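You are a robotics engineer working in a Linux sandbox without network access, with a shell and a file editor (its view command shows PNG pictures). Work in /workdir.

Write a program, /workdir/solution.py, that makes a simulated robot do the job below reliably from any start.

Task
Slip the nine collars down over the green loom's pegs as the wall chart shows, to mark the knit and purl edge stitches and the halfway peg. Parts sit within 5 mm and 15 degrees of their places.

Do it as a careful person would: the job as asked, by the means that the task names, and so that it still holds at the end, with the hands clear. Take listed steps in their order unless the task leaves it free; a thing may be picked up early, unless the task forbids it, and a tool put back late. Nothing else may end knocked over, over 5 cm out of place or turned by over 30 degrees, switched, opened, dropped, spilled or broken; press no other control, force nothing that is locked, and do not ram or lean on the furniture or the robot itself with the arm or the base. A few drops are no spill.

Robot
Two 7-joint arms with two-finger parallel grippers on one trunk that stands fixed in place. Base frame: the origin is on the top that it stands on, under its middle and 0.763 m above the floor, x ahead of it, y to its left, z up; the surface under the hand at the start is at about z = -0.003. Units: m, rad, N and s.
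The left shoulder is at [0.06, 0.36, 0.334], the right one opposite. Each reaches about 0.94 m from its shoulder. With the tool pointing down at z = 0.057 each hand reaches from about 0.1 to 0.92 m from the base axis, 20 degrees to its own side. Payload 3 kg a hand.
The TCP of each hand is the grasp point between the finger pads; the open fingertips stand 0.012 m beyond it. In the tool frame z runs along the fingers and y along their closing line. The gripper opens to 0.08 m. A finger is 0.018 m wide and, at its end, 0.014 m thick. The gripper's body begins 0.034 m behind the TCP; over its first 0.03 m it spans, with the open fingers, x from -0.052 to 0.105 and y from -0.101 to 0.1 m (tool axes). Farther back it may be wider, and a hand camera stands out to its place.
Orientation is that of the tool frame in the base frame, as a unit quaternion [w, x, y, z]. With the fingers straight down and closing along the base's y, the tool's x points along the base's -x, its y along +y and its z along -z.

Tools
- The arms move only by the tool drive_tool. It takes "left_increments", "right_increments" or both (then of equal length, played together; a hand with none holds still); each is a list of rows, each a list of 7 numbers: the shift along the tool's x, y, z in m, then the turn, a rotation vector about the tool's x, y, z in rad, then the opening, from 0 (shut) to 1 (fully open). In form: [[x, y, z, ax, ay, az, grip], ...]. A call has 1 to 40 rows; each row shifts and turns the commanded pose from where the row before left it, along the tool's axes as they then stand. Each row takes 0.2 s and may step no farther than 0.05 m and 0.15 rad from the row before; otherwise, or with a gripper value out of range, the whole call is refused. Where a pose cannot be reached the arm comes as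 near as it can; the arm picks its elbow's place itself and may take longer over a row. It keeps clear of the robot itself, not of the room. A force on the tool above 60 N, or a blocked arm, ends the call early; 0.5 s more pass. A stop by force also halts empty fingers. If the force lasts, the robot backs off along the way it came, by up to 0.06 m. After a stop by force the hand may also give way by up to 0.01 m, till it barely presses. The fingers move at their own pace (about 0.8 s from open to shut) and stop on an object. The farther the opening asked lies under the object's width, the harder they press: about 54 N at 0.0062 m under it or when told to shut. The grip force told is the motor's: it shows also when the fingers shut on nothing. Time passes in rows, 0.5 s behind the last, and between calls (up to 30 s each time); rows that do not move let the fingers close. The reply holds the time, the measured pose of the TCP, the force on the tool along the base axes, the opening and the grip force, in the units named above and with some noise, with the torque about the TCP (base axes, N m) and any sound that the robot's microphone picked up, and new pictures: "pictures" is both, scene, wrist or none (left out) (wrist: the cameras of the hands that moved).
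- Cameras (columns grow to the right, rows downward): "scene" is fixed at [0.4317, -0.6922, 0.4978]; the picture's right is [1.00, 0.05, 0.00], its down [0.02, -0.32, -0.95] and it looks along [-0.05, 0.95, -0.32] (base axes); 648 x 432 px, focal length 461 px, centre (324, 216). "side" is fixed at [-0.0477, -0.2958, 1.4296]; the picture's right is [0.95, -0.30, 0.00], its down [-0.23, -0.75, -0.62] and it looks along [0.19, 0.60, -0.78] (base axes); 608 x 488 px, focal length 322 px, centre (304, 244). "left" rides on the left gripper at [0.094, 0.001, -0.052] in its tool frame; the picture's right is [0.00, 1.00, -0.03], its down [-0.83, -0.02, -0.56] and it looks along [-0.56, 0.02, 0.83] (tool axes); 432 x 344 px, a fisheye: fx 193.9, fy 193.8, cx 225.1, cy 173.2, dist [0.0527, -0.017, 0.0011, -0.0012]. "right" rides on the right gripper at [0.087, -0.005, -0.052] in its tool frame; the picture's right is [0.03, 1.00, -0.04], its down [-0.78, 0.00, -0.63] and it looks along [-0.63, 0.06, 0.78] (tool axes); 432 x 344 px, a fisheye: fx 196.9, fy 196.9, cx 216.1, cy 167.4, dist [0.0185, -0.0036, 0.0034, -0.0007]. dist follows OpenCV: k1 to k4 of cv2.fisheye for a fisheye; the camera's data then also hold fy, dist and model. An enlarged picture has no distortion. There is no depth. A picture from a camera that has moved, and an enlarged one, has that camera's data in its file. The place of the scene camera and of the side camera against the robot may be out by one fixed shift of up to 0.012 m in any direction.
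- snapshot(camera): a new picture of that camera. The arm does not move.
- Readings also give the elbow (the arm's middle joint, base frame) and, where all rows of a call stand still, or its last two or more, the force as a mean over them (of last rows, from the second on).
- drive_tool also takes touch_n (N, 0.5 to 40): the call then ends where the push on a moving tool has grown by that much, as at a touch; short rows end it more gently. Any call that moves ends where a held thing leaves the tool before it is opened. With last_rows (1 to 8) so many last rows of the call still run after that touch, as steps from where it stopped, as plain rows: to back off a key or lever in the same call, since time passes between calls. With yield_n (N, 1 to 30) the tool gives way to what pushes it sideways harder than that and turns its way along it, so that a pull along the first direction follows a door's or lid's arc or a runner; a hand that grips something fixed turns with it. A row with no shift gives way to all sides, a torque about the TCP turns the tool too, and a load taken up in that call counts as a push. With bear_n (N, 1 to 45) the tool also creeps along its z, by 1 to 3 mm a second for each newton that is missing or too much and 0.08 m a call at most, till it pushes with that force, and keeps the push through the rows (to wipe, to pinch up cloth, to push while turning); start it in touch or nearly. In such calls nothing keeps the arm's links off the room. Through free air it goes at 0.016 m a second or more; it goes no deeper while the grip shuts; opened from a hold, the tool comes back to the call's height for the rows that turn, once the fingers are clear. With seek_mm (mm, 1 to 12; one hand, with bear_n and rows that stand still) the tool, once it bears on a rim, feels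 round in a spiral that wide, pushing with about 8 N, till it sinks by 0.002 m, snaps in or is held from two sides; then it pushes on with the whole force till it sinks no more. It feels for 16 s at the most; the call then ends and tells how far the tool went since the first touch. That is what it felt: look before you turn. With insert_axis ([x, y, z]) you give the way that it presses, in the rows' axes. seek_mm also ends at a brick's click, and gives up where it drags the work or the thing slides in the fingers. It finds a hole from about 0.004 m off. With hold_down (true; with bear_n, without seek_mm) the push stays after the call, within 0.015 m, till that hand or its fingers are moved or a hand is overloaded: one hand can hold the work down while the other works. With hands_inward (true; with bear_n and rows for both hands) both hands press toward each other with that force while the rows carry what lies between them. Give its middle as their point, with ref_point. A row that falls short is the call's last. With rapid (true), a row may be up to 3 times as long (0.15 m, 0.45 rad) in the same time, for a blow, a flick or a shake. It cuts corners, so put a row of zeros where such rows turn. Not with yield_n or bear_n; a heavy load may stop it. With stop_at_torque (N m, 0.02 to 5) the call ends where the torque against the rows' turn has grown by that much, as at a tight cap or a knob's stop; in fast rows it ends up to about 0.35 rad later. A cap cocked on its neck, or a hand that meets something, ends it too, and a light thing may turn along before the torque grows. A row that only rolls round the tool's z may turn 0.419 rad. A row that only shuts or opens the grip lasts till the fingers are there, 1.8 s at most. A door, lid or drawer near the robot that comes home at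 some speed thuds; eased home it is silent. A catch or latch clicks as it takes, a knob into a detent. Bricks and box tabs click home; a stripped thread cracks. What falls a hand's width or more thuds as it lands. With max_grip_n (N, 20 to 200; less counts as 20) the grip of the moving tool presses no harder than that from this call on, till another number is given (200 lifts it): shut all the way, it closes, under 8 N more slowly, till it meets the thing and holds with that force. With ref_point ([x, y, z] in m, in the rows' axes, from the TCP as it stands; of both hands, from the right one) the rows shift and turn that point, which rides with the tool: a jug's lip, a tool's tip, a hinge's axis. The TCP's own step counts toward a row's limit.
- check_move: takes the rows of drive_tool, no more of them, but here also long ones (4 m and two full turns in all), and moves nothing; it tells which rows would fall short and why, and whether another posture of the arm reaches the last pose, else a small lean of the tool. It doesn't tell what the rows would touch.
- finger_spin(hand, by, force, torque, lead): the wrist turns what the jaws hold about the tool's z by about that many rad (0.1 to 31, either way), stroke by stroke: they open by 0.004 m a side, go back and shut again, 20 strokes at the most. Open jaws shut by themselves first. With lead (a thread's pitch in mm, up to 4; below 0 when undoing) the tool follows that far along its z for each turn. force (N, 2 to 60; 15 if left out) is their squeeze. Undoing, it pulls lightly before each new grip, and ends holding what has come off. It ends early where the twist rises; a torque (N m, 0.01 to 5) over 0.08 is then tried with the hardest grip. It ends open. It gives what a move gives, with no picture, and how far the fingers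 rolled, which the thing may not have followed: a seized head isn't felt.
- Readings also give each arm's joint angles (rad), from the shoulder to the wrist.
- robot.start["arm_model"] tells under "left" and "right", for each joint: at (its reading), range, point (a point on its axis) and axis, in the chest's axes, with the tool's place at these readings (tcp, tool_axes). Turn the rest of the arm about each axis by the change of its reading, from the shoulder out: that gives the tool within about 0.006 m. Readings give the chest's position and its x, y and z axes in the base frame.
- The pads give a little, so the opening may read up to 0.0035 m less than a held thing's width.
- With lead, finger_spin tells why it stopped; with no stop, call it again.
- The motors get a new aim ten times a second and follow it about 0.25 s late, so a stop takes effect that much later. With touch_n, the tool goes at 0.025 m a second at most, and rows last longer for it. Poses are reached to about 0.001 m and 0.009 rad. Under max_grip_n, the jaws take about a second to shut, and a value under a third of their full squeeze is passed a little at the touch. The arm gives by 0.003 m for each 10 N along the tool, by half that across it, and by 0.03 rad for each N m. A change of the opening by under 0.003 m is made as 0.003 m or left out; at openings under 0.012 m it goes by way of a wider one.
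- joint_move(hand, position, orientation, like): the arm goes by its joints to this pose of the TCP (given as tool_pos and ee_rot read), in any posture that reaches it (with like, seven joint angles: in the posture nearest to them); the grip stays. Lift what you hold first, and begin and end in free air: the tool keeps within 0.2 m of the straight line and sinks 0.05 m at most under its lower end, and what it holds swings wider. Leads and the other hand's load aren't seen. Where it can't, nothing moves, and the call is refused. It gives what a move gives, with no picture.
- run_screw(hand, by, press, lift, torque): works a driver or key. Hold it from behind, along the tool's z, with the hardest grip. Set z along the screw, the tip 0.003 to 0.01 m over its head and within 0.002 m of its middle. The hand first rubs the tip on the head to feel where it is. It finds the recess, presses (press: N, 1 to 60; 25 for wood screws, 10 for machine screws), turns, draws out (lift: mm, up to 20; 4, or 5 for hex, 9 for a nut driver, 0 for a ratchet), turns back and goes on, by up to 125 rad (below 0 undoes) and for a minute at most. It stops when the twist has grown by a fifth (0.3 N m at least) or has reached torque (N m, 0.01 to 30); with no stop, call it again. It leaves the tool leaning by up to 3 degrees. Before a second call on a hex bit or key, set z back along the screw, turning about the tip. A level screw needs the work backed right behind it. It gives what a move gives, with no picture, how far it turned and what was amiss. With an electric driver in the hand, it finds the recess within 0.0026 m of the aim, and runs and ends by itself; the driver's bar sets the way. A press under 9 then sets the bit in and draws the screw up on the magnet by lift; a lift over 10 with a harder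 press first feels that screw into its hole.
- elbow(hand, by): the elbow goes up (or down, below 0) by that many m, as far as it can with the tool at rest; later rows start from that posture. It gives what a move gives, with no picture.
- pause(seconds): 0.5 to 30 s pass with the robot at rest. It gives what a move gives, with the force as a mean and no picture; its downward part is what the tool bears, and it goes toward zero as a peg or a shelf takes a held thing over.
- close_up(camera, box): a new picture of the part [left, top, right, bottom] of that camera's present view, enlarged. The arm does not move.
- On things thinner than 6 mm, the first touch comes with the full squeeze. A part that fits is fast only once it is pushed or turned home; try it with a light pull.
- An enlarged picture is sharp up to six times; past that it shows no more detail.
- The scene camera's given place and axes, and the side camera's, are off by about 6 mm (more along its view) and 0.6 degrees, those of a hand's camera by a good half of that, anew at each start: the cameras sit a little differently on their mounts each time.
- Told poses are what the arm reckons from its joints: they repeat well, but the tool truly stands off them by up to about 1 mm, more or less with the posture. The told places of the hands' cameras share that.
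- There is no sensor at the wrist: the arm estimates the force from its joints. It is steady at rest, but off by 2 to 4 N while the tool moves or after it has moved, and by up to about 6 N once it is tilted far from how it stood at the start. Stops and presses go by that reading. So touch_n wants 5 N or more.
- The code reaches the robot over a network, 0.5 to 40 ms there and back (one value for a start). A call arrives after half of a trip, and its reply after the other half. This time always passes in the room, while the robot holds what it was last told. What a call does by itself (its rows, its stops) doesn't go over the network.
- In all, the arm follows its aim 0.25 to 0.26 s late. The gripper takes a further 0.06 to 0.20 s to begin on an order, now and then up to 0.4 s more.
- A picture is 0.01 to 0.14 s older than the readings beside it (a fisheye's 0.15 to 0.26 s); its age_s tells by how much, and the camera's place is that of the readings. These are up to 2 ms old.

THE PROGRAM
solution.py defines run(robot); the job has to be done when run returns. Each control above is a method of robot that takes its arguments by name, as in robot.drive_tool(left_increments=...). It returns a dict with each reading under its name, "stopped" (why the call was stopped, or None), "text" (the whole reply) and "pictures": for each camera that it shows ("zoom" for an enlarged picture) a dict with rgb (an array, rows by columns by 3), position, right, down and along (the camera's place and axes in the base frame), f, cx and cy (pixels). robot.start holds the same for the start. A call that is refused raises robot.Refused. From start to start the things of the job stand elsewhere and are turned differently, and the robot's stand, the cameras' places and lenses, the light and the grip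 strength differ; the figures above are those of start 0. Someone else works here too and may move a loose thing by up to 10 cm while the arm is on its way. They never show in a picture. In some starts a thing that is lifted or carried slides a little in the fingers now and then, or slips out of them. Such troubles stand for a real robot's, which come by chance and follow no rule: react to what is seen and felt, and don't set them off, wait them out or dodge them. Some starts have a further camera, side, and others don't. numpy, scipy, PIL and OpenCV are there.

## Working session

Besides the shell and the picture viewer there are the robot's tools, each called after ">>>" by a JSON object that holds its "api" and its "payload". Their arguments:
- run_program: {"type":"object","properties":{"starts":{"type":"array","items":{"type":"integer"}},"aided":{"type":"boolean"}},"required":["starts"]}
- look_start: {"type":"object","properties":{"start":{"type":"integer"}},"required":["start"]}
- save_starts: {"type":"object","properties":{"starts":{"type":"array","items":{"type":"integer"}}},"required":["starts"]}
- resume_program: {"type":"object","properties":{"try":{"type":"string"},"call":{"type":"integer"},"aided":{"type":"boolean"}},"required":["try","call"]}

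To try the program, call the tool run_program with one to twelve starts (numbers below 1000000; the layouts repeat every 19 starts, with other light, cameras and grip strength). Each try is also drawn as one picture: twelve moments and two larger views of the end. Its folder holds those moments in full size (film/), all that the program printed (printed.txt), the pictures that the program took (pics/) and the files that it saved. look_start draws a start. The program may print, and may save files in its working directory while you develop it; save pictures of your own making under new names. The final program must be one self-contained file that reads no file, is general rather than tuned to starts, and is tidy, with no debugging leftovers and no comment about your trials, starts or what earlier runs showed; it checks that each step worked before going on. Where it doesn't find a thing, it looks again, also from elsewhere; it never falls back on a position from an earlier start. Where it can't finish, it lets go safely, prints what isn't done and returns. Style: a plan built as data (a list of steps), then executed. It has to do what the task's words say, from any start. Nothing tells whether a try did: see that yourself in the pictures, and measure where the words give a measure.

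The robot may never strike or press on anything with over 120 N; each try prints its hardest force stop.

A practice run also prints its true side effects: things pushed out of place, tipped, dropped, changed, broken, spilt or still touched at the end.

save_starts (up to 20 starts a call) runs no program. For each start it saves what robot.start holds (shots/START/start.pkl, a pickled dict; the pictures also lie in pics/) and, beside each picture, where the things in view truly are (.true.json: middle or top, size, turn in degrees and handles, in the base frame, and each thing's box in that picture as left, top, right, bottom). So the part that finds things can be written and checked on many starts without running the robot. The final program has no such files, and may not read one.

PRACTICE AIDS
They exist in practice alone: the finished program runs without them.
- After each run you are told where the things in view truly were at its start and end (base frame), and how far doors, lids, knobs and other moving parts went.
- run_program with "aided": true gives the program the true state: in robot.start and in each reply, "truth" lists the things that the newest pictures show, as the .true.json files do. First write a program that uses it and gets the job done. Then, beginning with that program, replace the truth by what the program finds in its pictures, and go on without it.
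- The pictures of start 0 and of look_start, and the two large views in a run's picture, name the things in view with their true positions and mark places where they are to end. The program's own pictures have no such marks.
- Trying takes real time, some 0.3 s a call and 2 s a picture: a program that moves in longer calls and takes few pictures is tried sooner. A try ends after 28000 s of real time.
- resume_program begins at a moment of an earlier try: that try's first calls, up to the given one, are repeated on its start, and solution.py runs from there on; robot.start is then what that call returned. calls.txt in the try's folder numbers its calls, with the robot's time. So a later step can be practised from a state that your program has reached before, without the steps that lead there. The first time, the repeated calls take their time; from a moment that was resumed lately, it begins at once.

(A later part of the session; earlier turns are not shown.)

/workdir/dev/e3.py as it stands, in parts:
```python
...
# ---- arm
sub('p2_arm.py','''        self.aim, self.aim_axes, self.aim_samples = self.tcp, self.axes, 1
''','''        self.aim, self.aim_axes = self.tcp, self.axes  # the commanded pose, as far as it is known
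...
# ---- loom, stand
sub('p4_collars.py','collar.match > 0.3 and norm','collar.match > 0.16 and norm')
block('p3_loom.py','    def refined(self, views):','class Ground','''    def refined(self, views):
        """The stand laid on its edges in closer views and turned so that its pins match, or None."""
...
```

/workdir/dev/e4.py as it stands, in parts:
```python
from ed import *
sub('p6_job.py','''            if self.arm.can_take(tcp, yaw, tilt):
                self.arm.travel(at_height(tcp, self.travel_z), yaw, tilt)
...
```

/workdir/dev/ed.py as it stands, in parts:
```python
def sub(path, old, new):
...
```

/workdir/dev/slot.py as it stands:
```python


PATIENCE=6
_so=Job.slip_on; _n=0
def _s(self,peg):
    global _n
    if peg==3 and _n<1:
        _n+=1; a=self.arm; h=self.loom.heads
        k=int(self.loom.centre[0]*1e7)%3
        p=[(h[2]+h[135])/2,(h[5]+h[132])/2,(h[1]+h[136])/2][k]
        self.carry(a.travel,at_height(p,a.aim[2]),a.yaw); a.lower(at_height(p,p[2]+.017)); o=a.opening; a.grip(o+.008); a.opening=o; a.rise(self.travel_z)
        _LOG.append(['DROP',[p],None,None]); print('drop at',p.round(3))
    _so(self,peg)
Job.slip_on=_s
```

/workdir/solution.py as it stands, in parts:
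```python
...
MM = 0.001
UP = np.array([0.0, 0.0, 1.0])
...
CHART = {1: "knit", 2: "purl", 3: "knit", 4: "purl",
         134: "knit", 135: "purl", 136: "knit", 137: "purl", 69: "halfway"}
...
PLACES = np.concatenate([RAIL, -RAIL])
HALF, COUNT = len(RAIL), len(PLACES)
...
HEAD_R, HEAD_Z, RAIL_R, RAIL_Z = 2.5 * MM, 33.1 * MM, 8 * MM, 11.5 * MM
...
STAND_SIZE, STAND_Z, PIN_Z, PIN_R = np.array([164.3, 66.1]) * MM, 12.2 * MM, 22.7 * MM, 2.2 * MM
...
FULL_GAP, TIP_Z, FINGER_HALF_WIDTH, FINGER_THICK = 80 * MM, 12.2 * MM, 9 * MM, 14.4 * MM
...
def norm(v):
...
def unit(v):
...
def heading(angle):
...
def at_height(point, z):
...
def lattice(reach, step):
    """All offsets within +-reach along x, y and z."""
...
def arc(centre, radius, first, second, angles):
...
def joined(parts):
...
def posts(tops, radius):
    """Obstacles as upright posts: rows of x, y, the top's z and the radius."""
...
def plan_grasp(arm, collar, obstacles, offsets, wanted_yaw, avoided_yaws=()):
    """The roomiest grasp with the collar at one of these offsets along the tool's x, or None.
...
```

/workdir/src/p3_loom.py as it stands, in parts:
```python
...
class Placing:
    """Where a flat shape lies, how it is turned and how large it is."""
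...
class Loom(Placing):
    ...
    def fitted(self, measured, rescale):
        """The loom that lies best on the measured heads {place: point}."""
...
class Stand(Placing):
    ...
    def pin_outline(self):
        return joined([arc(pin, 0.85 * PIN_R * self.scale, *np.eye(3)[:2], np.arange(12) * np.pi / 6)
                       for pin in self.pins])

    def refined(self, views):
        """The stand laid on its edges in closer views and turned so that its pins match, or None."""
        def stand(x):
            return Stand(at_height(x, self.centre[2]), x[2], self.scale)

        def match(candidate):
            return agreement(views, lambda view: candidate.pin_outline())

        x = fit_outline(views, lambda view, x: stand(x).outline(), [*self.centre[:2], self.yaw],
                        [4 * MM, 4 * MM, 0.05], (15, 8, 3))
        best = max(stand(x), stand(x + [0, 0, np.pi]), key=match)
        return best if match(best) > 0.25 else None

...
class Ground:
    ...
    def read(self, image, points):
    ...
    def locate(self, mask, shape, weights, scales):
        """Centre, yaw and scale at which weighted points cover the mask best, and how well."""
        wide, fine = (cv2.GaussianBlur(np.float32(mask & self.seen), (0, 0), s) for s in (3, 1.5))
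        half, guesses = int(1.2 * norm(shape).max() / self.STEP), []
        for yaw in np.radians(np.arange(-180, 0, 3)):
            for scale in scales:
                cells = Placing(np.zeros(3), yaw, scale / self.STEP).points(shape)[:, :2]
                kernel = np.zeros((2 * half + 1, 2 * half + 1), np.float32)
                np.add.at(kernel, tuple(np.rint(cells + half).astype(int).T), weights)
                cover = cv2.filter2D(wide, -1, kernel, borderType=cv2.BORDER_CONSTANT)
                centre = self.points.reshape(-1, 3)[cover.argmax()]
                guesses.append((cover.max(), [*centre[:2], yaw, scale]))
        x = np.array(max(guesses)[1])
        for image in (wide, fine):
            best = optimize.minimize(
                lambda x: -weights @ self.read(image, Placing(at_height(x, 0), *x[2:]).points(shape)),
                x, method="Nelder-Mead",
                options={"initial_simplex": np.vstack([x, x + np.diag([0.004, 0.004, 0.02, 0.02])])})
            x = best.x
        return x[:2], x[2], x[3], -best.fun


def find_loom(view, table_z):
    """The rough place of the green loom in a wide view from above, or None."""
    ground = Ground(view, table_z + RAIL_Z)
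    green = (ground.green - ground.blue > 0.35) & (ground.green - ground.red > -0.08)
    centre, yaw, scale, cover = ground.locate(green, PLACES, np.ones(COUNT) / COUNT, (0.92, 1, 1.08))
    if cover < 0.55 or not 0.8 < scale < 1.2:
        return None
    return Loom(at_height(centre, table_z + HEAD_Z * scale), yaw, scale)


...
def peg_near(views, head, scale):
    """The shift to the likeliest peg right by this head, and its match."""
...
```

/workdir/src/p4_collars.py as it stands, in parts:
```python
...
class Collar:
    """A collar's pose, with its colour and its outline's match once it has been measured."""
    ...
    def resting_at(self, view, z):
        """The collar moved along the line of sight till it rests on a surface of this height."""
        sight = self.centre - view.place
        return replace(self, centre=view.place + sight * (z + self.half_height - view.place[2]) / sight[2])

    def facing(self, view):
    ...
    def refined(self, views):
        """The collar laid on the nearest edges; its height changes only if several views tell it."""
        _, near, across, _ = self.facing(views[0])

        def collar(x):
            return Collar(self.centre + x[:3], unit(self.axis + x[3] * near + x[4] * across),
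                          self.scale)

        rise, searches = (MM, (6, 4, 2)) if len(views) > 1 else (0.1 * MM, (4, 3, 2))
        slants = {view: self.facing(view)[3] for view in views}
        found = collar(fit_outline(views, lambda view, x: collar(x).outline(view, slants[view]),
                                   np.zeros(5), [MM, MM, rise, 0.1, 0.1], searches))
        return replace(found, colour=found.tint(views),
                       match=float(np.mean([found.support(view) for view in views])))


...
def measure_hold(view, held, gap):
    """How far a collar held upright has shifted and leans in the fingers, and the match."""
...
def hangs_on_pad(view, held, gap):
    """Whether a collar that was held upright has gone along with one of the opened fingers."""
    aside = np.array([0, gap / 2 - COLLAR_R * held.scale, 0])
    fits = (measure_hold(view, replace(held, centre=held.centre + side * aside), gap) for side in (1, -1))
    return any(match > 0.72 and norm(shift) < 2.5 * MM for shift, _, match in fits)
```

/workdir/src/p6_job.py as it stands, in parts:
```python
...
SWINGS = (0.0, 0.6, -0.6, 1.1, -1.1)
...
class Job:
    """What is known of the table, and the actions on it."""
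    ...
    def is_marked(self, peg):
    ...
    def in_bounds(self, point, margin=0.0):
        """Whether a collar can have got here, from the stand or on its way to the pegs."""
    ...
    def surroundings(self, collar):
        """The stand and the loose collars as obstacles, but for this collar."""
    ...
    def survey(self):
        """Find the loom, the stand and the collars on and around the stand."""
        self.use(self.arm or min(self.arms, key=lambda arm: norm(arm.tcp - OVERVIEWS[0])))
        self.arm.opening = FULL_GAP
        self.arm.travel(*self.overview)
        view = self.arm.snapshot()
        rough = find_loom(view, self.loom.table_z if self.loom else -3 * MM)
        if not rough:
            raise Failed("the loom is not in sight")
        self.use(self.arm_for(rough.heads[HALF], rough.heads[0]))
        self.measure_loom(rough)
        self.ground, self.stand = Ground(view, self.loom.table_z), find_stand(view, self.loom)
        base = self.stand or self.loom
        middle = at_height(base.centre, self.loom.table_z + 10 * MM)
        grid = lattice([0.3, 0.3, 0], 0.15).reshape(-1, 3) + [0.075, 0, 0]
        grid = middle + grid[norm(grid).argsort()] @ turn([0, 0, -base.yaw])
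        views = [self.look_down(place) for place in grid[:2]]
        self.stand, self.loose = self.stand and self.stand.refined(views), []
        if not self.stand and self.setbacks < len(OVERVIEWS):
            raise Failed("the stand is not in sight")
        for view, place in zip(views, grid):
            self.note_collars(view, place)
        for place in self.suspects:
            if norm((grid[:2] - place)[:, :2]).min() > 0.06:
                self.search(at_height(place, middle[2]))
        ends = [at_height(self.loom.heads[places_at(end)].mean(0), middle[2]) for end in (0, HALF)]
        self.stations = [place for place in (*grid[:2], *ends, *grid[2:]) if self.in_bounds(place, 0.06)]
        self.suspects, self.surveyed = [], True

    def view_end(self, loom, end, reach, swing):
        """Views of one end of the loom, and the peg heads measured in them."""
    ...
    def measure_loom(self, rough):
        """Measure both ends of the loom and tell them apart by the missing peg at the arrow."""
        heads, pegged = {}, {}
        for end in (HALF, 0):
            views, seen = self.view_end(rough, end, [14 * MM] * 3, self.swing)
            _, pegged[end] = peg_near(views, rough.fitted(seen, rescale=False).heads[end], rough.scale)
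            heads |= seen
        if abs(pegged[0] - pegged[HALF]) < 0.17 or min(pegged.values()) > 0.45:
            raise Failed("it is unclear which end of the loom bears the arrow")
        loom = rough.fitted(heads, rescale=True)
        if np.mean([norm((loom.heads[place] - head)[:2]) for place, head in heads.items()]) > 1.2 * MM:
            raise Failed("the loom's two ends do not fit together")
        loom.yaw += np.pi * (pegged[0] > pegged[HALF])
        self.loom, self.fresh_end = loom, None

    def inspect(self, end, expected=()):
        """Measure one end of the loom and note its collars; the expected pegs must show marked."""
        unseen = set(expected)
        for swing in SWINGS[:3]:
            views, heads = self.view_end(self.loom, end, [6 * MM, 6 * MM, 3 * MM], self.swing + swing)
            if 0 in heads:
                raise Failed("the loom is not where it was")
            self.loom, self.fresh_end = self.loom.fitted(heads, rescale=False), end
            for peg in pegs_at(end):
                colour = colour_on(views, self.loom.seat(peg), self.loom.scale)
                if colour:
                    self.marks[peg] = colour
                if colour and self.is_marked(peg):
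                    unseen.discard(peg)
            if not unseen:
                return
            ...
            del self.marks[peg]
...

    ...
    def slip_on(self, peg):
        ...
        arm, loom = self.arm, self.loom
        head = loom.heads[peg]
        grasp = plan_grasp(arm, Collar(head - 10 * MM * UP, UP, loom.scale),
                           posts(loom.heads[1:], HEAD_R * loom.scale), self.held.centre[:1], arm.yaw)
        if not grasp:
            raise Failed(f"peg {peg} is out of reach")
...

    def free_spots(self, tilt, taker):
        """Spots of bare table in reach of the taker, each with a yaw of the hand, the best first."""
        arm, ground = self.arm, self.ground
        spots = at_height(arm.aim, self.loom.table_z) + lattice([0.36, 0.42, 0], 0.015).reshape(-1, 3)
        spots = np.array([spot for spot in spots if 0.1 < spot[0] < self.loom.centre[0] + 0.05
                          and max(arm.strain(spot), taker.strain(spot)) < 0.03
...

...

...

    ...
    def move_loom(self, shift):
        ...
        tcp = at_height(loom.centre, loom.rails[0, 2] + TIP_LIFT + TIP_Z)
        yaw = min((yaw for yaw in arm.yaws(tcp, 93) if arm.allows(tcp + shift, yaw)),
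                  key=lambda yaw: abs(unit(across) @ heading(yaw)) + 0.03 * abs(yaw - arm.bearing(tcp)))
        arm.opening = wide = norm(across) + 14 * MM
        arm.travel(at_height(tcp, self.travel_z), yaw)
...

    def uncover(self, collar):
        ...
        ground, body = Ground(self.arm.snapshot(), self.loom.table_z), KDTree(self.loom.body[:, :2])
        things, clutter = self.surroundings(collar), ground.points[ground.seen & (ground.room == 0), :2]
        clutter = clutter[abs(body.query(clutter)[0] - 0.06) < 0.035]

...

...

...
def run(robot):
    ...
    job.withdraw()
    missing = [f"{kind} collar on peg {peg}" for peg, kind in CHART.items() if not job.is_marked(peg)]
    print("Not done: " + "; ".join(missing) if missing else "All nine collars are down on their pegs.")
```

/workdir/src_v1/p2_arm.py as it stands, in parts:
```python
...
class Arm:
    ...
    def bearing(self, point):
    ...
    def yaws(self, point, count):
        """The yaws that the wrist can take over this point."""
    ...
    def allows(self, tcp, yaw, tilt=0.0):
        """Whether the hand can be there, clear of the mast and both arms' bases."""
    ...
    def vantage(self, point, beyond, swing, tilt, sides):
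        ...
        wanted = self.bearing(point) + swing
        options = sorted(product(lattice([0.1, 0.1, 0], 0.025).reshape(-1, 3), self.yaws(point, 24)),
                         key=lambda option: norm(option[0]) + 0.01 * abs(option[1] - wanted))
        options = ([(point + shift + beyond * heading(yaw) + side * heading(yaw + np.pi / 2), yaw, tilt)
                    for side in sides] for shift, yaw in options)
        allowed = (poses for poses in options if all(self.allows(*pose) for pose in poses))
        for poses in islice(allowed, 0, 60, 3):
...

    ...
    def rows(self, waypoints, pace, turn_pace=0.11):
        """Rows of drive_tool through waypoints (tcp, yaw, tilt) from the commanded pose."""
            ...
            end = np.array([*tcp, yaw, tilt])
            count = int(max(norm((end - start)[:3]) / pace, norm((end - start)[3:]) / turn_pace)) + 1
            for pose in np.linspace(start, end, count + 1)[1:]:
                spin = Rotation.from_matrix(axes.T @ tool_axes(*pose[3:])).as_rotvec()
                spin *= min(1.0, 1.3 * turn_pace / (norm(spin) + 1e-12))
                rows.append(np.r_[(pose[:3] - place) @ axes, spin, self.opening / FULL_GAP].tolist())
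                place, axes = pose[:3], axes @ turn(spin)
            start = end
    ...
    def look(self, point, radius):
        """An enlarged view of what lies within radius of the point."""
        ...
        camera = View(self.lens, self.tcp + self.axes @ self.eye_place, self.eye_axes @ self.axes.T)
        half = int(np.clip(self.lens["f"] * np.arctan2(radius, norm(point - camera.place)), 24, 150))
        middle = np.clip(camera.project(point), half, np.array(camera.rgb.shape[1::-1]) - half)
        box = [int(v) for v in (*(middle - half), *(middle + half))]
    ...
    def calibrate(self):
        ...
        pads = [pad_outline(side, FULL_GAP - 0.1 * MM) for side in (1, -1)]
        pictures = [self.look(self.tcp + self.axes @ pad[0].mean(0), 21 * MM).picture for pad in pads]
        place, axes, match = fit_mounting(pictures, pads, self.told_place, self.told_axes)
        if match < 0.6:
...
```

```bash
cd /workdir && cp -r src src_v2 && cat > /tmp/e.py <<'EOF'
import sys; sys.path.insert(0,'/workdir/dev')
from ed import *
f='p2_arm.py'
sub(f,'''        options = sorted(product(lattice([0.1, 0.1, 0], 0.025).reshape(-1, 3), self.yaws(point, 24)),
                         key=lambda option: norm(option[0]) + 0.01 * abs(option[1] - wanted))
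        options = ([(point + shift + beyond * heading(yaw) + side * heading(yaw + np.pi / 2), yaw, tilt)
                    for side in sides] for shift, yaw in options)
''','''        shifts = lattice([0.1, 0.1, 0], 0.025).reshape(-1, 3)
        options = sorted(product(shifts, self.yaws(point, 24)),
                         key=lambda option: norm(option[0]) + 0.01 * abs(option[1] - wanted))
        options = ([(point + shift + beyond * heading(yaw) + side * heading(yaw + np.pi / 2),
                     yaw, tilt) for side in sides] for shift, yaw in options)
''')
sub(f,'''            count = int(max(norm((end - start)[:3]) / pace, norm((end - start)[3:]) / turn_pace)) + 1
            for pose in np.linspace(start, end, count + 1)[1:]:
''','''            count = int(max(norm((end - start)[:3]) / pace, norm((end - start)[3:]) / turn_pace))
            for pose in np.linspace(start, end, count + 2)[1:]:
''')
sub(f,'''                rows.append(np.r_[(pose[:3] - place) @ axes, spin, self.opening / FULL_GAP].tolist())
''','''                row = np.r_[(pose[:3] - place) @ axes, spin, self.opening / FULL_GAP]
                rows.append(row.tolist())
''')
sub(f,'''        half = int(np.clip(self.lens["f"] * np.arctan2(radius, norm(point - camera.place)), 24, 150))
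''','''        angle = np.arctan2(radius, norm(point - camera.place))
        half = int(np.clip(self.lens["f"] * angle, 24, 150))
''')
sub(f,'''        pictures = [self.look(self.tcp + self.axes @ pad[0].mean(0), 21 * MM).picture for pad in pads]
''','''        pictures = [self.look(self.tcp + self.axes @ points.mean(0), 21 * MM).picture
                    for points, _ in pads]
''')
f='p3_loom.py'
sub(f,'''        return joined([arc(pin, 0.85 * PIN_R * self.scale, *np.eye(3)[:2], np.arange(12) * np.pi / 6)
                       for pin in self.pins])
''','''        radius, angles = 0.85 * PIN_R * self.scale, np.arange(12) * np.pi / 6
        return joined([arc(pin, radius, *np.eye(3)[:2], angles) for pin in self.pins])
''')
sub(f,'"""The stand laid on its edges in closer views and turned so that its pins match, or None."""','"""The stand laid on its edges in closer views, turned so that its pins match, or None."""')
sub(f,'''        x = np.array(max(guesses)[1])
        for image in (wide, fine):
            best = optimize.minimize(
                lambda x: -weights @ self.read(image, Placing(at_height(x, 0), *x[2:]).points(shape)),
                x, method="Nelder-Mead",
                options={"initial_simplex": np.vstack([x, x + np.diag([0.004, 0.004, 0.02, 0.02])])})
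            x = best.x
''','''
        def miss(x, image):
            return -weights @ self.read(image, Placing(at_height(x, 0), *x[2:]).points(shape))

        x = np.array(max(guesses)[1])
        for image in (wide, fine):
            simplex = np.vstack([x, x + np.diag([0.004, 0.004, 0.02, 0.02])])
            best = optimize.minimize(miss, x, args=(image,), method="Nelder-Mead",
                                     options={"initial_simplex": simplex})
            x = best.x
''')
sub(f,'''    centre, yaw, scale, cover = ground.locate(green, PLACES, np.ones(COUNT) / COUNT, (0.92, 1, 1.08))
''','''    weights = np.ones(COUNT) / COUNT
    centre, yaw, scale, cover = ground.locate(green, PLACES, weights, (0.92, 1, 1.08))
''')
f='p4_collars.py'
sub(f,'''        return replace(self, centre=view.place + sight * (z + self.half_height - view.place[2]) / sight[2])
''','''        drop = z + self.half_height - view.place[2]
        return replace(self, centre=view.place + sight * drop / sight[2])
''')
sub(f,'"""The collar laid on the nearest edges; its height changes only if several views tell it."""','"""The collar laid on the nearest edges; only several views can change its height."""')
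sub(f,'''    fits = (measure_hold(view, replace(held, centre=held.centre + side * aside), gap) for side in (1, -1))
''','''    fits = (measure_hold(view, replace(held, centre=held.centre + side * aside), gap)
            for side in (1, -1))
''')
f='p6_job.py'
sub(f,'''        self.stations = [place for place in (*grid[:2], *ends, *grid[2:]) if self.in_bounds(place, 0.06)]
''','''        self.stations = [place for place in (*grid[:2], *ends, *grid[2:])
                         if self.in_bounds(place, 0.06)]
''')
sub(f,'''            _, pegged[end] = peg_near(views, rough.fitted(seen, rescale=False).heads[end], rough.scale)
''','''            head = rough.fitted(seen, rescale=False).heads[end]
            _, pegged[end] = peg_near(views, head, rough.scale)
''')
sub(f,'''        if np.mean([norm((loom.heads[place] - head)[:2]) for place, head in heads.items()]) > 1.2 * MM:
''','''        misfits = [norm((loom.heads[place] - head)[:2]) for place, head in heads.items()]
        if np.mean(misfits) > 1.2 * MM:
''')
sub(f,'''        unseen = set(expected)
        for swing in SWINGS[:3]:
            views, heads = self.view_end(self.loom, end, [6 * MM, 6 * MM, 3 * MM], self.swing + swing)
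''','''        unseen, reach = set(expected), [6 * MM, 6 * MM, 3 * MM]
        for swing in SWINGS[:3]:
            views, heads = self.view_end(self.loom, end, reach, self.swing + swing)
''')
sub(f,'''        head = loom.heads[peg]
        grasp = plan_grasp(arm, Collar(head - 10 * MM * UP, UP, loom.scale),
                           posts(loom.heads[1:], HEAD_R * loom.scale), self.held.centre[:1], arm.yaw)
''','''        head, pegs = loom.heads[peg], posts(loom.heads[1:], HEAD_R * loom.scale)
        grasp = plan_grasp(arm, Collar(head - 10 * MM * UP, UP, loom.scale), pegs,
                           self.held.centre[:1], arm.yaw)
''')
sub(f,'''        """Spots of bare table in reach of the taker, each with a yaw of the hand, the best first."""
        arm, ground = self.arm, self.ground
        spots = at_height(arm.aim, self.loom.table_z) + lattice([0.36, 0.42, 0], 0.015).reshape(-1, 3)
''','''        """Bare spots in reach of the taker, each with a yaw of the hand, the best first."""
        arm, ground, below = self.arm, self.ground, at_height(self.arm.aim, self.loom.table_z)
        spots = below + lattice([0.36, 0.42, 0], 0.015).reshape(-1, 3)
''')
sub(f,'''        yaw = min((yaw for yaw in arm.yaws(tcp, 93) if arm.allows(tcp + shift, yaw)),
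                  key=lambda yaw: abs(unit(across) @ heading(yaw)) + 0.03 * abs(yaw - arm.bearing(tcp)))
''','''        bearing = arm.bearing(tcp)
        yaw = min((yaw for yaw in arm.yaws(tcp, 93) if arm.allows(tcp + shift, yaw)),
                  key=lambda yaw: abs(unit(across) @ heading(yaw)) + 0.03 * abs(yaw - bearing))
''')
sub(f,'''        things, clutter = self.surroundings(collar), ground.points[ground.seen & (ground.room == 0), :2]
''','''        things = self.surroundings(collar)
        clutter = ground.points[ground.seen & (ground.room == 0), :2]
''')
sub(f,'''    missing = [f"{kind} collar on peg {peg}" for peg, kind in CHART.items() if not job.is_marked(peg)]
    print("Not done: " + "; ".join(missing) if missing else "All nine collars are down on their pegs.")
''','''    missing = [f"{kind} collar on peg {peg}" for peg, kind in CHART.items()
               if not job.is_marked(peg)]
    missing += [step.text for step in undone if step.action is not Job.mark]
    if missing:
        print("Not done: " + "; ".join(missing))
    else:
        print("All nine collars are down on their pegs.")
''')
EOF
python3 /tmp/e.py && cat src/p*.py > solution.py && awk 'length>100{print FILENAME":"FNR": "$0}' solution.py; python3 -c "
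import ast;ast.parse(open('solution.py').read())"; grep -n -B4 -A2 '^# -----' solution.py | cat -A | cut -c1-70 | head -60
```

```text
71-class Slipped(Failed):$
72-    """The fingers felt their hold give way."""$
73-$
74-$
75:# ---------------------------------------------------------------- 
76-$
77-def norm(v):$
--$
256-        parts += [(head + scale * (side * (1.55 * MM + 0.025 * dep
257-                   np.tile(UP, (6, 1))) for side in (-1, 1)]$
258-    return joined(parts)$
259-$
260:# ----------------------------------------------------------------
261-$
262-class Arm:$
--$
494-    return (place - x[:3]) @ turn(x[3:]), axes @ turn(x[3:]), matc
495-$
496-$
497-$
498:# ----------------------------------------------------------------
499-$
500-@dataclass$
--$
705-    return measured if peg_near(views, heads[end - 1], scale)[1] >
706-$
707-$
708-$
709:# ----------------------------------------------------------------
710-$
711-CIRCLE = np.arange(24) * np.pi / 12$
--$
890-            for side in (1, -1))$
891-    return any(match > 0.72 and norm(shift) < 2.5 * MM for shift, 
892-$
893-$
894:# ----------------------------------------------------------------
895-$
896-@dataclass$
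--$
947-                grasps.append(Grasp(tcp, yaw, span, width, merit))
948-    return max(grasps, key=lambda grasp: grasp.merit, default=None
949-$
950-$
951:# ----------------------------------------------------------------
952-$
953-OVERVIEWS = np.array([(0.39, 0.1, 0.28), (0.36, 0.0, 0.33), (0.43,
```

```bash
cd /workdir && python3 - <<'EOF'
import glob
fs=sorted(glob.glob('src/p*.py'))
for i,f in enumerate(fs):
    s=open(f).read().strip('\n')
    open(f,'w').write(('\n\n' if i else '')+s+'\n')
EOF
cat src/p*.py > solution.py; grep -n -B3 '^# -----' solution.py | cut -c1-50; cat src/p*.py dev/wrap.py dev/slot.py > solution.py
```

```text
72-    """The fingers felt their hold give way."""
73-
74-
75:# ---------------------------------------------
--
258-    return joined(parts)
259-
260-
261:# --------------------------------------------
--
495-    return (place - x[:3]) @ turn(x[3:]), axes
496-
497-
498:# --------------------------------------------
--
705-    return measured if peg_near(views, heads[e
706-
707-
708:# --------------------------------------------
--
890-    return any(match > 0.72 and norm(shift) < 
891-
892-
893:# --------------------------------------------
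--
947-    return max(grasps, key=lambda grasp: grasp
948-
949-
950:# --------------------------------------------
```

>>> {"api": "run_program", "payload": {"starts": [3,7,12]}}

```text
start 3: the program ran to its end; ended at 1847 s after 1348 calls; force stops 0; side effects: none; picture: runs/043_start3/film.png
truly, at the start (base frame, m): serpentine knitting loom middle [0.376, 0.052, 0.014], turned -87.0 degrees; bead jar lid middle [0.716, -0.247, 0.086], turned -111.0 degrees; bead jar middle [0.716, -0.247, 0.044], turned -111.0 degrees; leftover yarn middle [0.645, -0.415, 0.016]; lamp key middle [0.499, -0.239, 0.01], slid to -0.0 (shut 0.0, open 0.001); spot key middle [0.482, -0.253, 0.01], slid to -0.0 (shut 0.0, open 0.001); lamp remote middle [0.502, -0.235, 0.003], turned -141.0 degrees; pencil middle [0.642, 0.059, 0.001], turned -6.0 degrees; pattern sheet middle [0.644, 0.221, -0.003], its own corners [[0.559, 0.317, -0.003], [0.582, 0.108, -0.003], [0.729, 0.124, -0.003], [0.706, 0.333, -0.003]], 100% lying open; hook pot middle [0.697, -0.017, 0.043], turned -90.0 degrees; crochet hook middle [0.574, -0.049, 0.0], turned -107.0 degrees; winder spindle middle [0.689, -0.573, 0.077], turned to 0.0 degrees (shut 0.0, open 360.0); crochet hook middle [0.637, -0.116, 0.001], turned -83.0 degrees; notions dish middle [0.747, -0.139, 0.013], turned -87.0 degrees; knitted swatch middle [0.327, -0.424, 0.002], its own corners [[0.22, -0.334, 0.002], [0.229, -0.52, 0.003], [0.426, -0.511, 0.002], [0.417, -0.325, 0.002]], 100% lying open; yarn cake middle [0.546, -0.614, 0.024], turned 147.0 degrees
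truly, at the end (base frame, m): serpentine knitting loom middle [0.347, 0.087, 0.014], turned -88.0 degrees; knit peg collar middle [0.434, 0.029, 0.006], turned 114.0 degrees; purl peg collar middle [0.299, 0.005, 0.013], turned -57.0 degrees; knit peg collar middle [0.3, -0.012, 0.011], turned -96.0 degrees; purl peg collar middle [0.325, 0.018, 0.011], turned 90.0 degrees; knit peg collar middle [0.324, 0.002, 0.011], turned -89.0 degrees; purl peg collar middle [0.313, 0.047, 0.011], turned -13.0 degrees; knit peg collar middle [0.299, 0.021, 0.011], turned -84.0 degrees; purl peg collar middle [0.301, -0.029, 0.011], turned 53.0 degrees; halfway peg collar middle [0.395, 0.135, 0.011], turned -20.0 degrees; pencil middle [0.642, 0.059, 0.001], turned -6.0 degrees; crochet hook middle [0.574, -0.049, 0.0], turned -107.0 degrees; pattern sheet middle [0.644, 0.221, -0.003], its own corners [[0.559, 0.317, -0.003], [0.582, 0.108, -0.003], [0.729, 0.124, -0.003], [0.706, 0.333, -0.003]], 100% lying open; hook pot middle [0.697, -0.017, 0.043], turned -90.0 degrees; collar stand middle [0.232, -0.075, 0.008], turned -92.0 degrees; crochet hook middle [0.637, -0.116, 0.001], turned -83.0 degrees
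truly, parts that move: lamp key slides from 0 (shut) to 1 (open) mm: -0 at the start, -0 to -0 on the way, -0 at the end; spot key slides from 0 (shut) to 1 (open) mm: -0 at the start, -0 to -0 on the way, -0 at the end; winder spindle turns from 0 (shut) to 360 (open) degrees: 0 at the start, 0 to 0 on the way, 0 at the end; yarn scale tare button slides from 0 (shut) to 2 (open) mm: -0 at the start, -0 to -0 on the way, -0 at the end; count key slides from 0 (shut) to 1 (open) mm: -0 at the start, -0 to -0 on the way, -0 at the end; notions box lid turns from 0 (shut) to 115 (open) degrees: -0 at the start, -0 to -0 on the way, -0 at the end
drop at [ 0.348 -0.073  0.027]
Setback (knit collar on peg 3): the collar has moved between the fingers
Setback (knit collar on peg 136): the loom had to be moved away from the collar
Setback (knit collar on peg 136): the loom is not in sight
Setback (knit collar on peg 136): the loom is not in sight
Setback (knit collar on peg 136): no loose purple collar is in sight and in reach
Setback (knit collar on peg 136): the loom had to be moved away from the collar
Setback (knit collar on peg 136): the loom had to be moved away from the collar
Setback (knit collar on peg 136): the loom had to be moved away from the collar
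Setback (knit collar on peg 136): the loom had to be moved away from the collar
Not done: knit collar on peg 136; loom back in its place; check of the halfway peg; check of the edge pegs

start 7: the program ran to its end; ended at 1713 s after 1249 calls; force stops 0; side effects: none; picture: runs/043_start7/film.png
truly, at the start (base frame, m): serpentine knitting loom middle [0.352, 0.186, 0.013], turned -87.0 degrees; knit peg collar middle [0.227, 0.13, 0.012], turned -97.0 degrees; purl peg collar middle [0.26, 0.031, 0.012], turned 153.0 degrees; knit peg collar middle [0.242, 0.016, 0.012], turned -95.0 degrees; purl peg collar middle [0.181, 0.125, 0.001], turned 98.0 degrees; knit peg collar middle [0.228, 0.043, 0.012], turned -179.0 degrees; purl peg collar middle [0.182, 0.151, 0.001], turned 32.0 degrees; knit peg collar middle [0.265, 0.091, 0.012], turned 155.0 degrees; purl peg collar middle [0.227, 0.097, 0.012], turned -146.0 degrees; halfway peg collar middle [0.236, 0.071, 0.012], turned -100.0 degrees; bead jar lid middle [0.7, -0.075, 0.086], turned -95.0 degrees; bead jar middle [0.7, -0.075, 0.043], turned -95.0 degrees; notions dish middle [0.704, 0.028, 0.013], turned -118.0 degrees; hook pot middle [0.712, 0.159, 0.046], turned -78.0 degrees; crochet hook middle [0.617, 0.074, 0.001], turned -91.0 degrees; crochet hook middle [0.583, 0.057, 0.0], turned -86.0 degrees
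truly, at the end (base frame, m): serpentine knitting loom middle [0.352, 0.187, 0.013], turned -86.0 degrees; knit peg collar middle [0.333, 0.101, 0.011], turned -127.0 degrees; purl peg collar middle [0.305, 0.103, 0.013], turned -147.0 degrees; knit peg collar middle [0.319, 0.109, 0.002], turned -85.0 degrees; purl peg collar middle [0.333, 0.117, 0.011], turned -174.0 degrees; knit peg collar middle [0.306, 0.12, 0.011], turned -126.0 degrees; purl peg collar middle [0.312, 0.069, 0.011], turned 25.0 degrees; knit peg collar middle [0.308, 0.086, 0.011], turned -84.0 degrees; purl peg collar middle [0.32, 0.145, 0.011], turned -133.0 degrees; halfway peg collar middle [0.4, 0.237, 0.011], turned -34.0 degrees; crochet hook middle [0.583, 0.057, 0.0], turned -86.0 degrees; crochet hook middle [0.617, 0.074, 0.001], turned -91.0 degrees; collar stand middle [0.24, 0.075, 0.008], turned -84.0 degrees; pencil middle [0.65, 0.247, 0.001], turned 0.0 degrees; lamp remote middle [0.489, -0.127, 0.003], turned -96.0 degrees; hook pot middle [0.712, 0.159, 0.046], turned -78.0 degrees
truly, parts that move: lamp key slides from 0 (shut) to 1 (open) mm: -0 at the start, -0 to -0 on the way, -0 at the end; spot key slides from 0 (shut) to 1 (open) mm: -0 at the start, -0 to -0 on the way, -0 at the end; reset key slides from 0 (shut) to 1 (open) mm: -0 at the start, -0 to -0 on the way, -0 at the end; count key slides from 0 (shut) to 1 (open) mm: -0 at the start, -0 to -0 on the way, -0 at the end
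drop at [0.319 0.109 0.028]
Setback (knit collar on peg 3): the collar does not show between the fingers
Setback (knit collar on peg 136): the arm fell short
Setback (knit collar on peg 136): the arm fell short
Setback (knit collar on peg 136): the arm fell short
Setback (knit collar on peg 136): the arm fell short
Setback (knit collar on peg 136): the arm fell short
Setback (knit collar on peg 136): the arm fell short
Setback (knit collar on peg 136): the arm fell short
Setback (knit collar on peg 136): the arm fell short
Not done: knit collar on peg 136; loom back in its place; check of the halfway peg; check of the edge pegs

start 12: the program ran to its end; ended at 850 s after 696 calls; force stops 0; side effects: none; picture: runs/043_start12/film.png
truly, at the start (base frame, m): serpentine knitting loom middle [0.351, 0.044, 0.016], turned -93.0 degrees; bead jar lid middle [0.692, -0.275, 0.088], turned -54.0 degrees; bead jar middle [0.692, -0.275, 0.046], turned -54.0 degrees; pattern sheet middle [0.651, 0.2, -0.001], its own corners [[0.575, 0.303, -0.001], [0.579, 0.093, -0.001], [0.727, 0.097, -0.001], [0.723, 0.307, -0.001]], 100% lying open; lamp key middle [0.446, -0.307, 0.012], slid to -0.0 (shut 0.0, open 0.001); leftover yarn middle [0.622, -0.433, 0.018]; spot key middle [0.444, -0.329, 0.012], slid to -0.0 (shut 0.0, open 0.001); lamp remote middle [0.446, -0.302, 0.005], turned -96.0 degrees; notions dish middle [0.725, -0.158, 0.015], turned -139.0 degrees; crochet hook middle [0.568, -0.106, 0.002], turned -97.0 degrees; crochet hook middle [0.603, -0.096, 0.003], turned -97.0 degrees; pencil middle [0.661, 0.048, 0.003], turned -3.0 degrees; hook pot middle [0.684, -0.027, 0.047], turned -95.0 degrees; winder spindle middle [0.629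, -0.595, 0.079], turned to 0.0 degrees (shut 0.0, open 360.0)
truly, at the end (base frame, m): serpentine knitting loom middle [0.354, 0.044, 0.016], turned -93.0 degrees; knit peg collar middle [0.298, -0.02, 0.014], turned 48.0 degrees; purl peg collar middle [0.316, 0.005, 0.014], turned -24.0 degrees; knit peg collar middle [0.324, -0.043, 0.014], turned 101.0 degrees; purl peg collar middle [0.296, -0.038, 0.016], turned -140.0 degrees; knit peg collar middle [0.297, -0.055, 0.014], turned -136.0 degrees; purl peg collar middle [0.325, -0.025, 0.014], turned -42.0 degrees; knit peg collar middle [0.326, -0.009, 0.014], turned 49.0 degrees; purl peg collar middle [0.297, -0.073, 0.014], turned 171.0 degrees; pencil middle [0.661, 0.048, 0.003], turned -3.0 degrees; pattern sheet middle [0.651, 0.2, -0.001], its own corners [[0.575, 0.303, -0.001], [0.579, 0.093, -0.001], [0.727, 0.097, -0.001], [0.723, 0.307, -0.001]], 100% lying open; crochet hook middle [0.568, -0.106, 0.002], turned -97.0 degrees; hook pot middle [0.684, -0.027, 0.047], turned -95.0 degrees; crochet hook middle [0.603, -0.096, 0.003], turned -97.0 degrees; collar stand middle [0.222, -0.057, 0.01], turned -87.0 degrees; loom hook middle [0.297, 0.407, 0.005], turned -21.0 degrees
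truly, parts that move: lamp key slides from 0 (shut) to 1 (open) mm: -0 at the start, -0 to -0 on the way, -0 at the end; spot key slides from 0 (shut) to 1 (open) mm: -0 at the start, -0 to -0 on the way, -0 at the end; winder spindle turns from 0 (shut) to 360 (open) degrees: 0 at the start, 0 to 0 on the way, 0 at the end; count key slides from 0 (shut) to 1 (open) mm: -0 at the start, -0 to -0 on the way, -0 at the end; yarn scale tare button slides from 0 (shut) to 2 (open) mm: -0 at the start, -0 to -0 on the way, -0 at the end; notions box lid turns from 0 (shut) to 115 (open) degrees: -0 at the start, -0 to -0 on the way, -0 at the end; reset key slides from 0 (shut) to 1 (open) mm: -0 at the start, -0 to -0 on the way, -0 at the end
drop at [ 0.309 -0.014  0.03 ]
Setback (knit collar on peg 3): the collar does not show between the fingers
Setback (knit collar on peg 136): the loom had to be moved away from the collar
All nine collars are down on their pegs.
```

```bash
cd /workdir && cat dev/wrap.py; cat dev/brief.py; python3 dev/brief.py runs/043_start7 | tail -60 | cut -c1-220
```

```text
import pickle as _pk
_LOG=[]; _V={}
def _pack(a):
    if isinstance(a,View):
        if not hasattr(a,'_p'):
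            p={k:v for k,v in a.picture.items() if k!='rgb'}
            a._p=('VIEW',cv2.imencode('.png',a.rgb)[1],p,a.place,a.axes,a.tcp,a.tool)
        return a._p
    if isinstance(a,(Collar,Placing,Grasp)): return ('OBJ',type(a).__name__,dict(vars(a)))
    if isinstance(a,(list,tuple)): return [_pack(x) for x in a]
    if isinstance(a,(Arm,Job)): return getattr(a,'name','job')
    if isinstance(a,np.ndarray): return a.copy()
    return a
def _hook(owner,name,extra=None):
    f=owner[name] if isinstance(owner,dict) else getattr(owner,name)
    def g(*a,**k):
        if name=='measure_collar' and len(a[0])==1: return f(*a,**k)
        if name=='drift' and a[2][1]==5*MM: return f(*a,**k)
        e=[name,_pack(a),'FAILED',None]; _LOG.append(e)
        try: r=f(*a,**k)
        except Failed as x: e[2]='FAILED '+str(x); raise
        e[2]=_pack(r); e[3]=extra and extra(*a); return r
    if isinstance(owner,dict): owner[name]=g
    else: setattr(owner,name,g)
for _n in 'find_loom find_stand measure_pegs find_collars measure_collar colour_on measure_hold drift hangs_on_pad'.split(): _hook(globals(),_n)
_st=lambda a,*_:(a.gap,a.reading[a.name+'_gripper_force'],a.reading['time_s'],a.tcp,a.yaw,a.tilt,a.reading.get(a.name+'_joint angles'))
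for _n in 'lower grip'.split(): _hook(Arm,_n,_st)
for _n in 'pick slip_on set_down survey park grasp_for move_loom'.split(): _hook(Job,_n)
_fo=Arm.follow
def _f(self,w,*a,**k):
    r=_fo(self,w,*a,**k)
    if r: _LOG.append(['stop',[self.name,w[-1],self.tcp,self.reading['text']],str(r),None])
    return r
Arm.follow=_f
PATIENCE=7
_run=run
def run(robot):
    try: _run(robot)
    finally:
        import resource; u=resource.getrusage(resource.RUSAGE_SELF); _LOG.append(['usage',[],(u.ru_maxrss//1024,round(u.ru_utime)),None]); _pk.dump(_LOG,open('log.pkl','wb'))
from lib import *
for run in sys.argv[1:]:
  if not glob.glob(run+'/log.pkl'): continue
  L=log(run); print('\n==',run,L[-1][2] if L[-1][0]=='usage' else '',end='')
  for i,(n,a,r,x) in enumerate(L):
    f=isinstance(r,str) and r.startswith('FAILED')
    if n=='pick': print(f'\n{i} {a[1].colour[0]}{"" if a[1].upright else "L"} ({a[1].centre[0]*1000:.0f},{a[1].centre[1]*1000:.0f},{a[1].centre[2]*1000:.0f}) mer{L[i+1][2].merit*1000:.1f}' if L[i+1][2] else f'\n{i} nograsp',end=' ')
    elif n=='DROP': print('DROP',a[0][:2]*1000,end=' ')
    elif n=='survey': print(f'\n{i} survey',end=' ')
    elif n=='slip_on': print(f'>{a[1]}',end=' ')
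    elif n=='move_loom': print(f'\n{i} MOVE',a[1]*1000,end=' ')
    elif n=='set_down': print(f'DOWN{a[1]}',end=' ')
    if f: print('[F]',end=' '); continue
    if n=='grip' and (a[1]<.0135 or not r): print(f'g{a[1]*1000:.1f}:{x[0]*1000:.1f}/{x[1]:.0f}{"" if r else "!"}',end=' ')
    elif n=='lower': e=(x[3]-a[1])*1000; print(f'lo{norm(e[:2]):.1f},{e[2]:.0f}'+(f'/{x[1]:.0f}N' if x[1]>.5 else ''),end=' ')
    elif n=='hangs_on_pad': print('HANGS' if r else '',' '.join(f'{norm(e[2][0])*1000:.0f}:{e[2][2]:.1f}' for e in L[i+1:i+3] if e[0]=='measure_hold' and e[2][2]>.35),end=' ')
    elif n=='measure_hold' and 'hangs_on_pad' not in (L[i-1][0],L[i-2][0]): s=r[0]@a[0].tool*1000; print(f'{n[0]}h{np.sign(s[0])*norm(s[::2]):.1f},{r[1]:.1f},{r[2]:.2f}'.replace('0.','.'),end=' ')
    elif n=='drift' and a[2][0]>MM: print(f'dr{norm(r[0])*1000:.1f}',end=' ')
    elif n=='measure_collar' and not r: print(f'(none{i})',end=' ')
    elif n=='stop': print('STOP',r.split(':')[-1][:24],end=' ')
    elif n=='measure_pegs' and r and a[3][2]<4*MM:
        d=norm(np.mean([r[p]-a[1].heads[p] for p in r],0)[:2])*1000
        if d>1.2: print(f'loom{d:.1f}',end=' ')
print()

== runs/043_start7 (234, 315)
0 survey 
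24 p (229,43,13) mer4.0 lo0.3,0 g9.9:10.1/1 mh.9,.0,.93 >1 mh.8,.0,.98 dr0.4 lo0.6,0/3N  4:0.4 4:0.6 
56 w (261,31,12) mer4.0 lo0.4,-0 g9.9:9.6/4 mh.5,.1,.84 >2 mh.4,.0,.82 dr0.2 lo0.1,-1/11N  2:0.5 3:0.4 
85 p (243,16,13) mer3.3 lo0.7,0 g9.9:9.6/2 mh.6,.1,.93 lo0.4,0/2N DROP [319.48 109.2 ] >3 [F] mh-4.7,.0,.37 DOWN0.0 lo0.5,-0 
98 survey 
122 p (265,92,12) mer2.9 lo0.3,1 g9.9:10.1/2 mh-.3,.0,.93 >3 mh-.1,.0,.96 dr0.1 lo0.5,0/3N  5:0.6 
155 w (183,151,2) mer3.5 lo0.6,1 g9.9:10.1/2 mh.6,.0,.88 >4 mh.7,.1,.64 dr0.7 lo0.8,-0/8N  1:0.4 4:0.5 
183 p (227,130,12) mer1.8 lo0.3,1 g9.9:9.9/2 mh-.7,.0,.98 >134 mh-.9,.1,.95 dr0.6 lo0.3,-0/4N  5:0.4 5:0.4 
215 w (181,126,1) mer3.9 lo0.1,0 g9.9:9.6/2 mh.6,.0,.81 >135 mh.7,.0,.90 dr0.7 lo0.5,-1/8N  2:0.6 (none239) STOP the arm fell short 
261 survey [F] STOP the arm fell short 
263 survey STOP the arm fell short 
298 survey (none307) STOP the arm fell short 
329 survey 
352 w (228,98,12) mer2.5 lo0.3,0 g9.9:10.1/3 mh.0,.0,.88 >137 mh.2,.1,.73 dr0.0 lo0.4,-0/7N  2:0.5 
381 o (236,71,13) mer2.4 lo0.5,0 g9.9:10.1/2 mh-.0,.0,.91 >69 mh.0,.1,.88 dr0.5 lo0.5,-0/7N  4:0.5 loom2.2 STOP the arm fell short 
434 survey STOP the arm fell short 
468 survey STOP the arm fell short 
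499 survey STOP the arm fell short 
```

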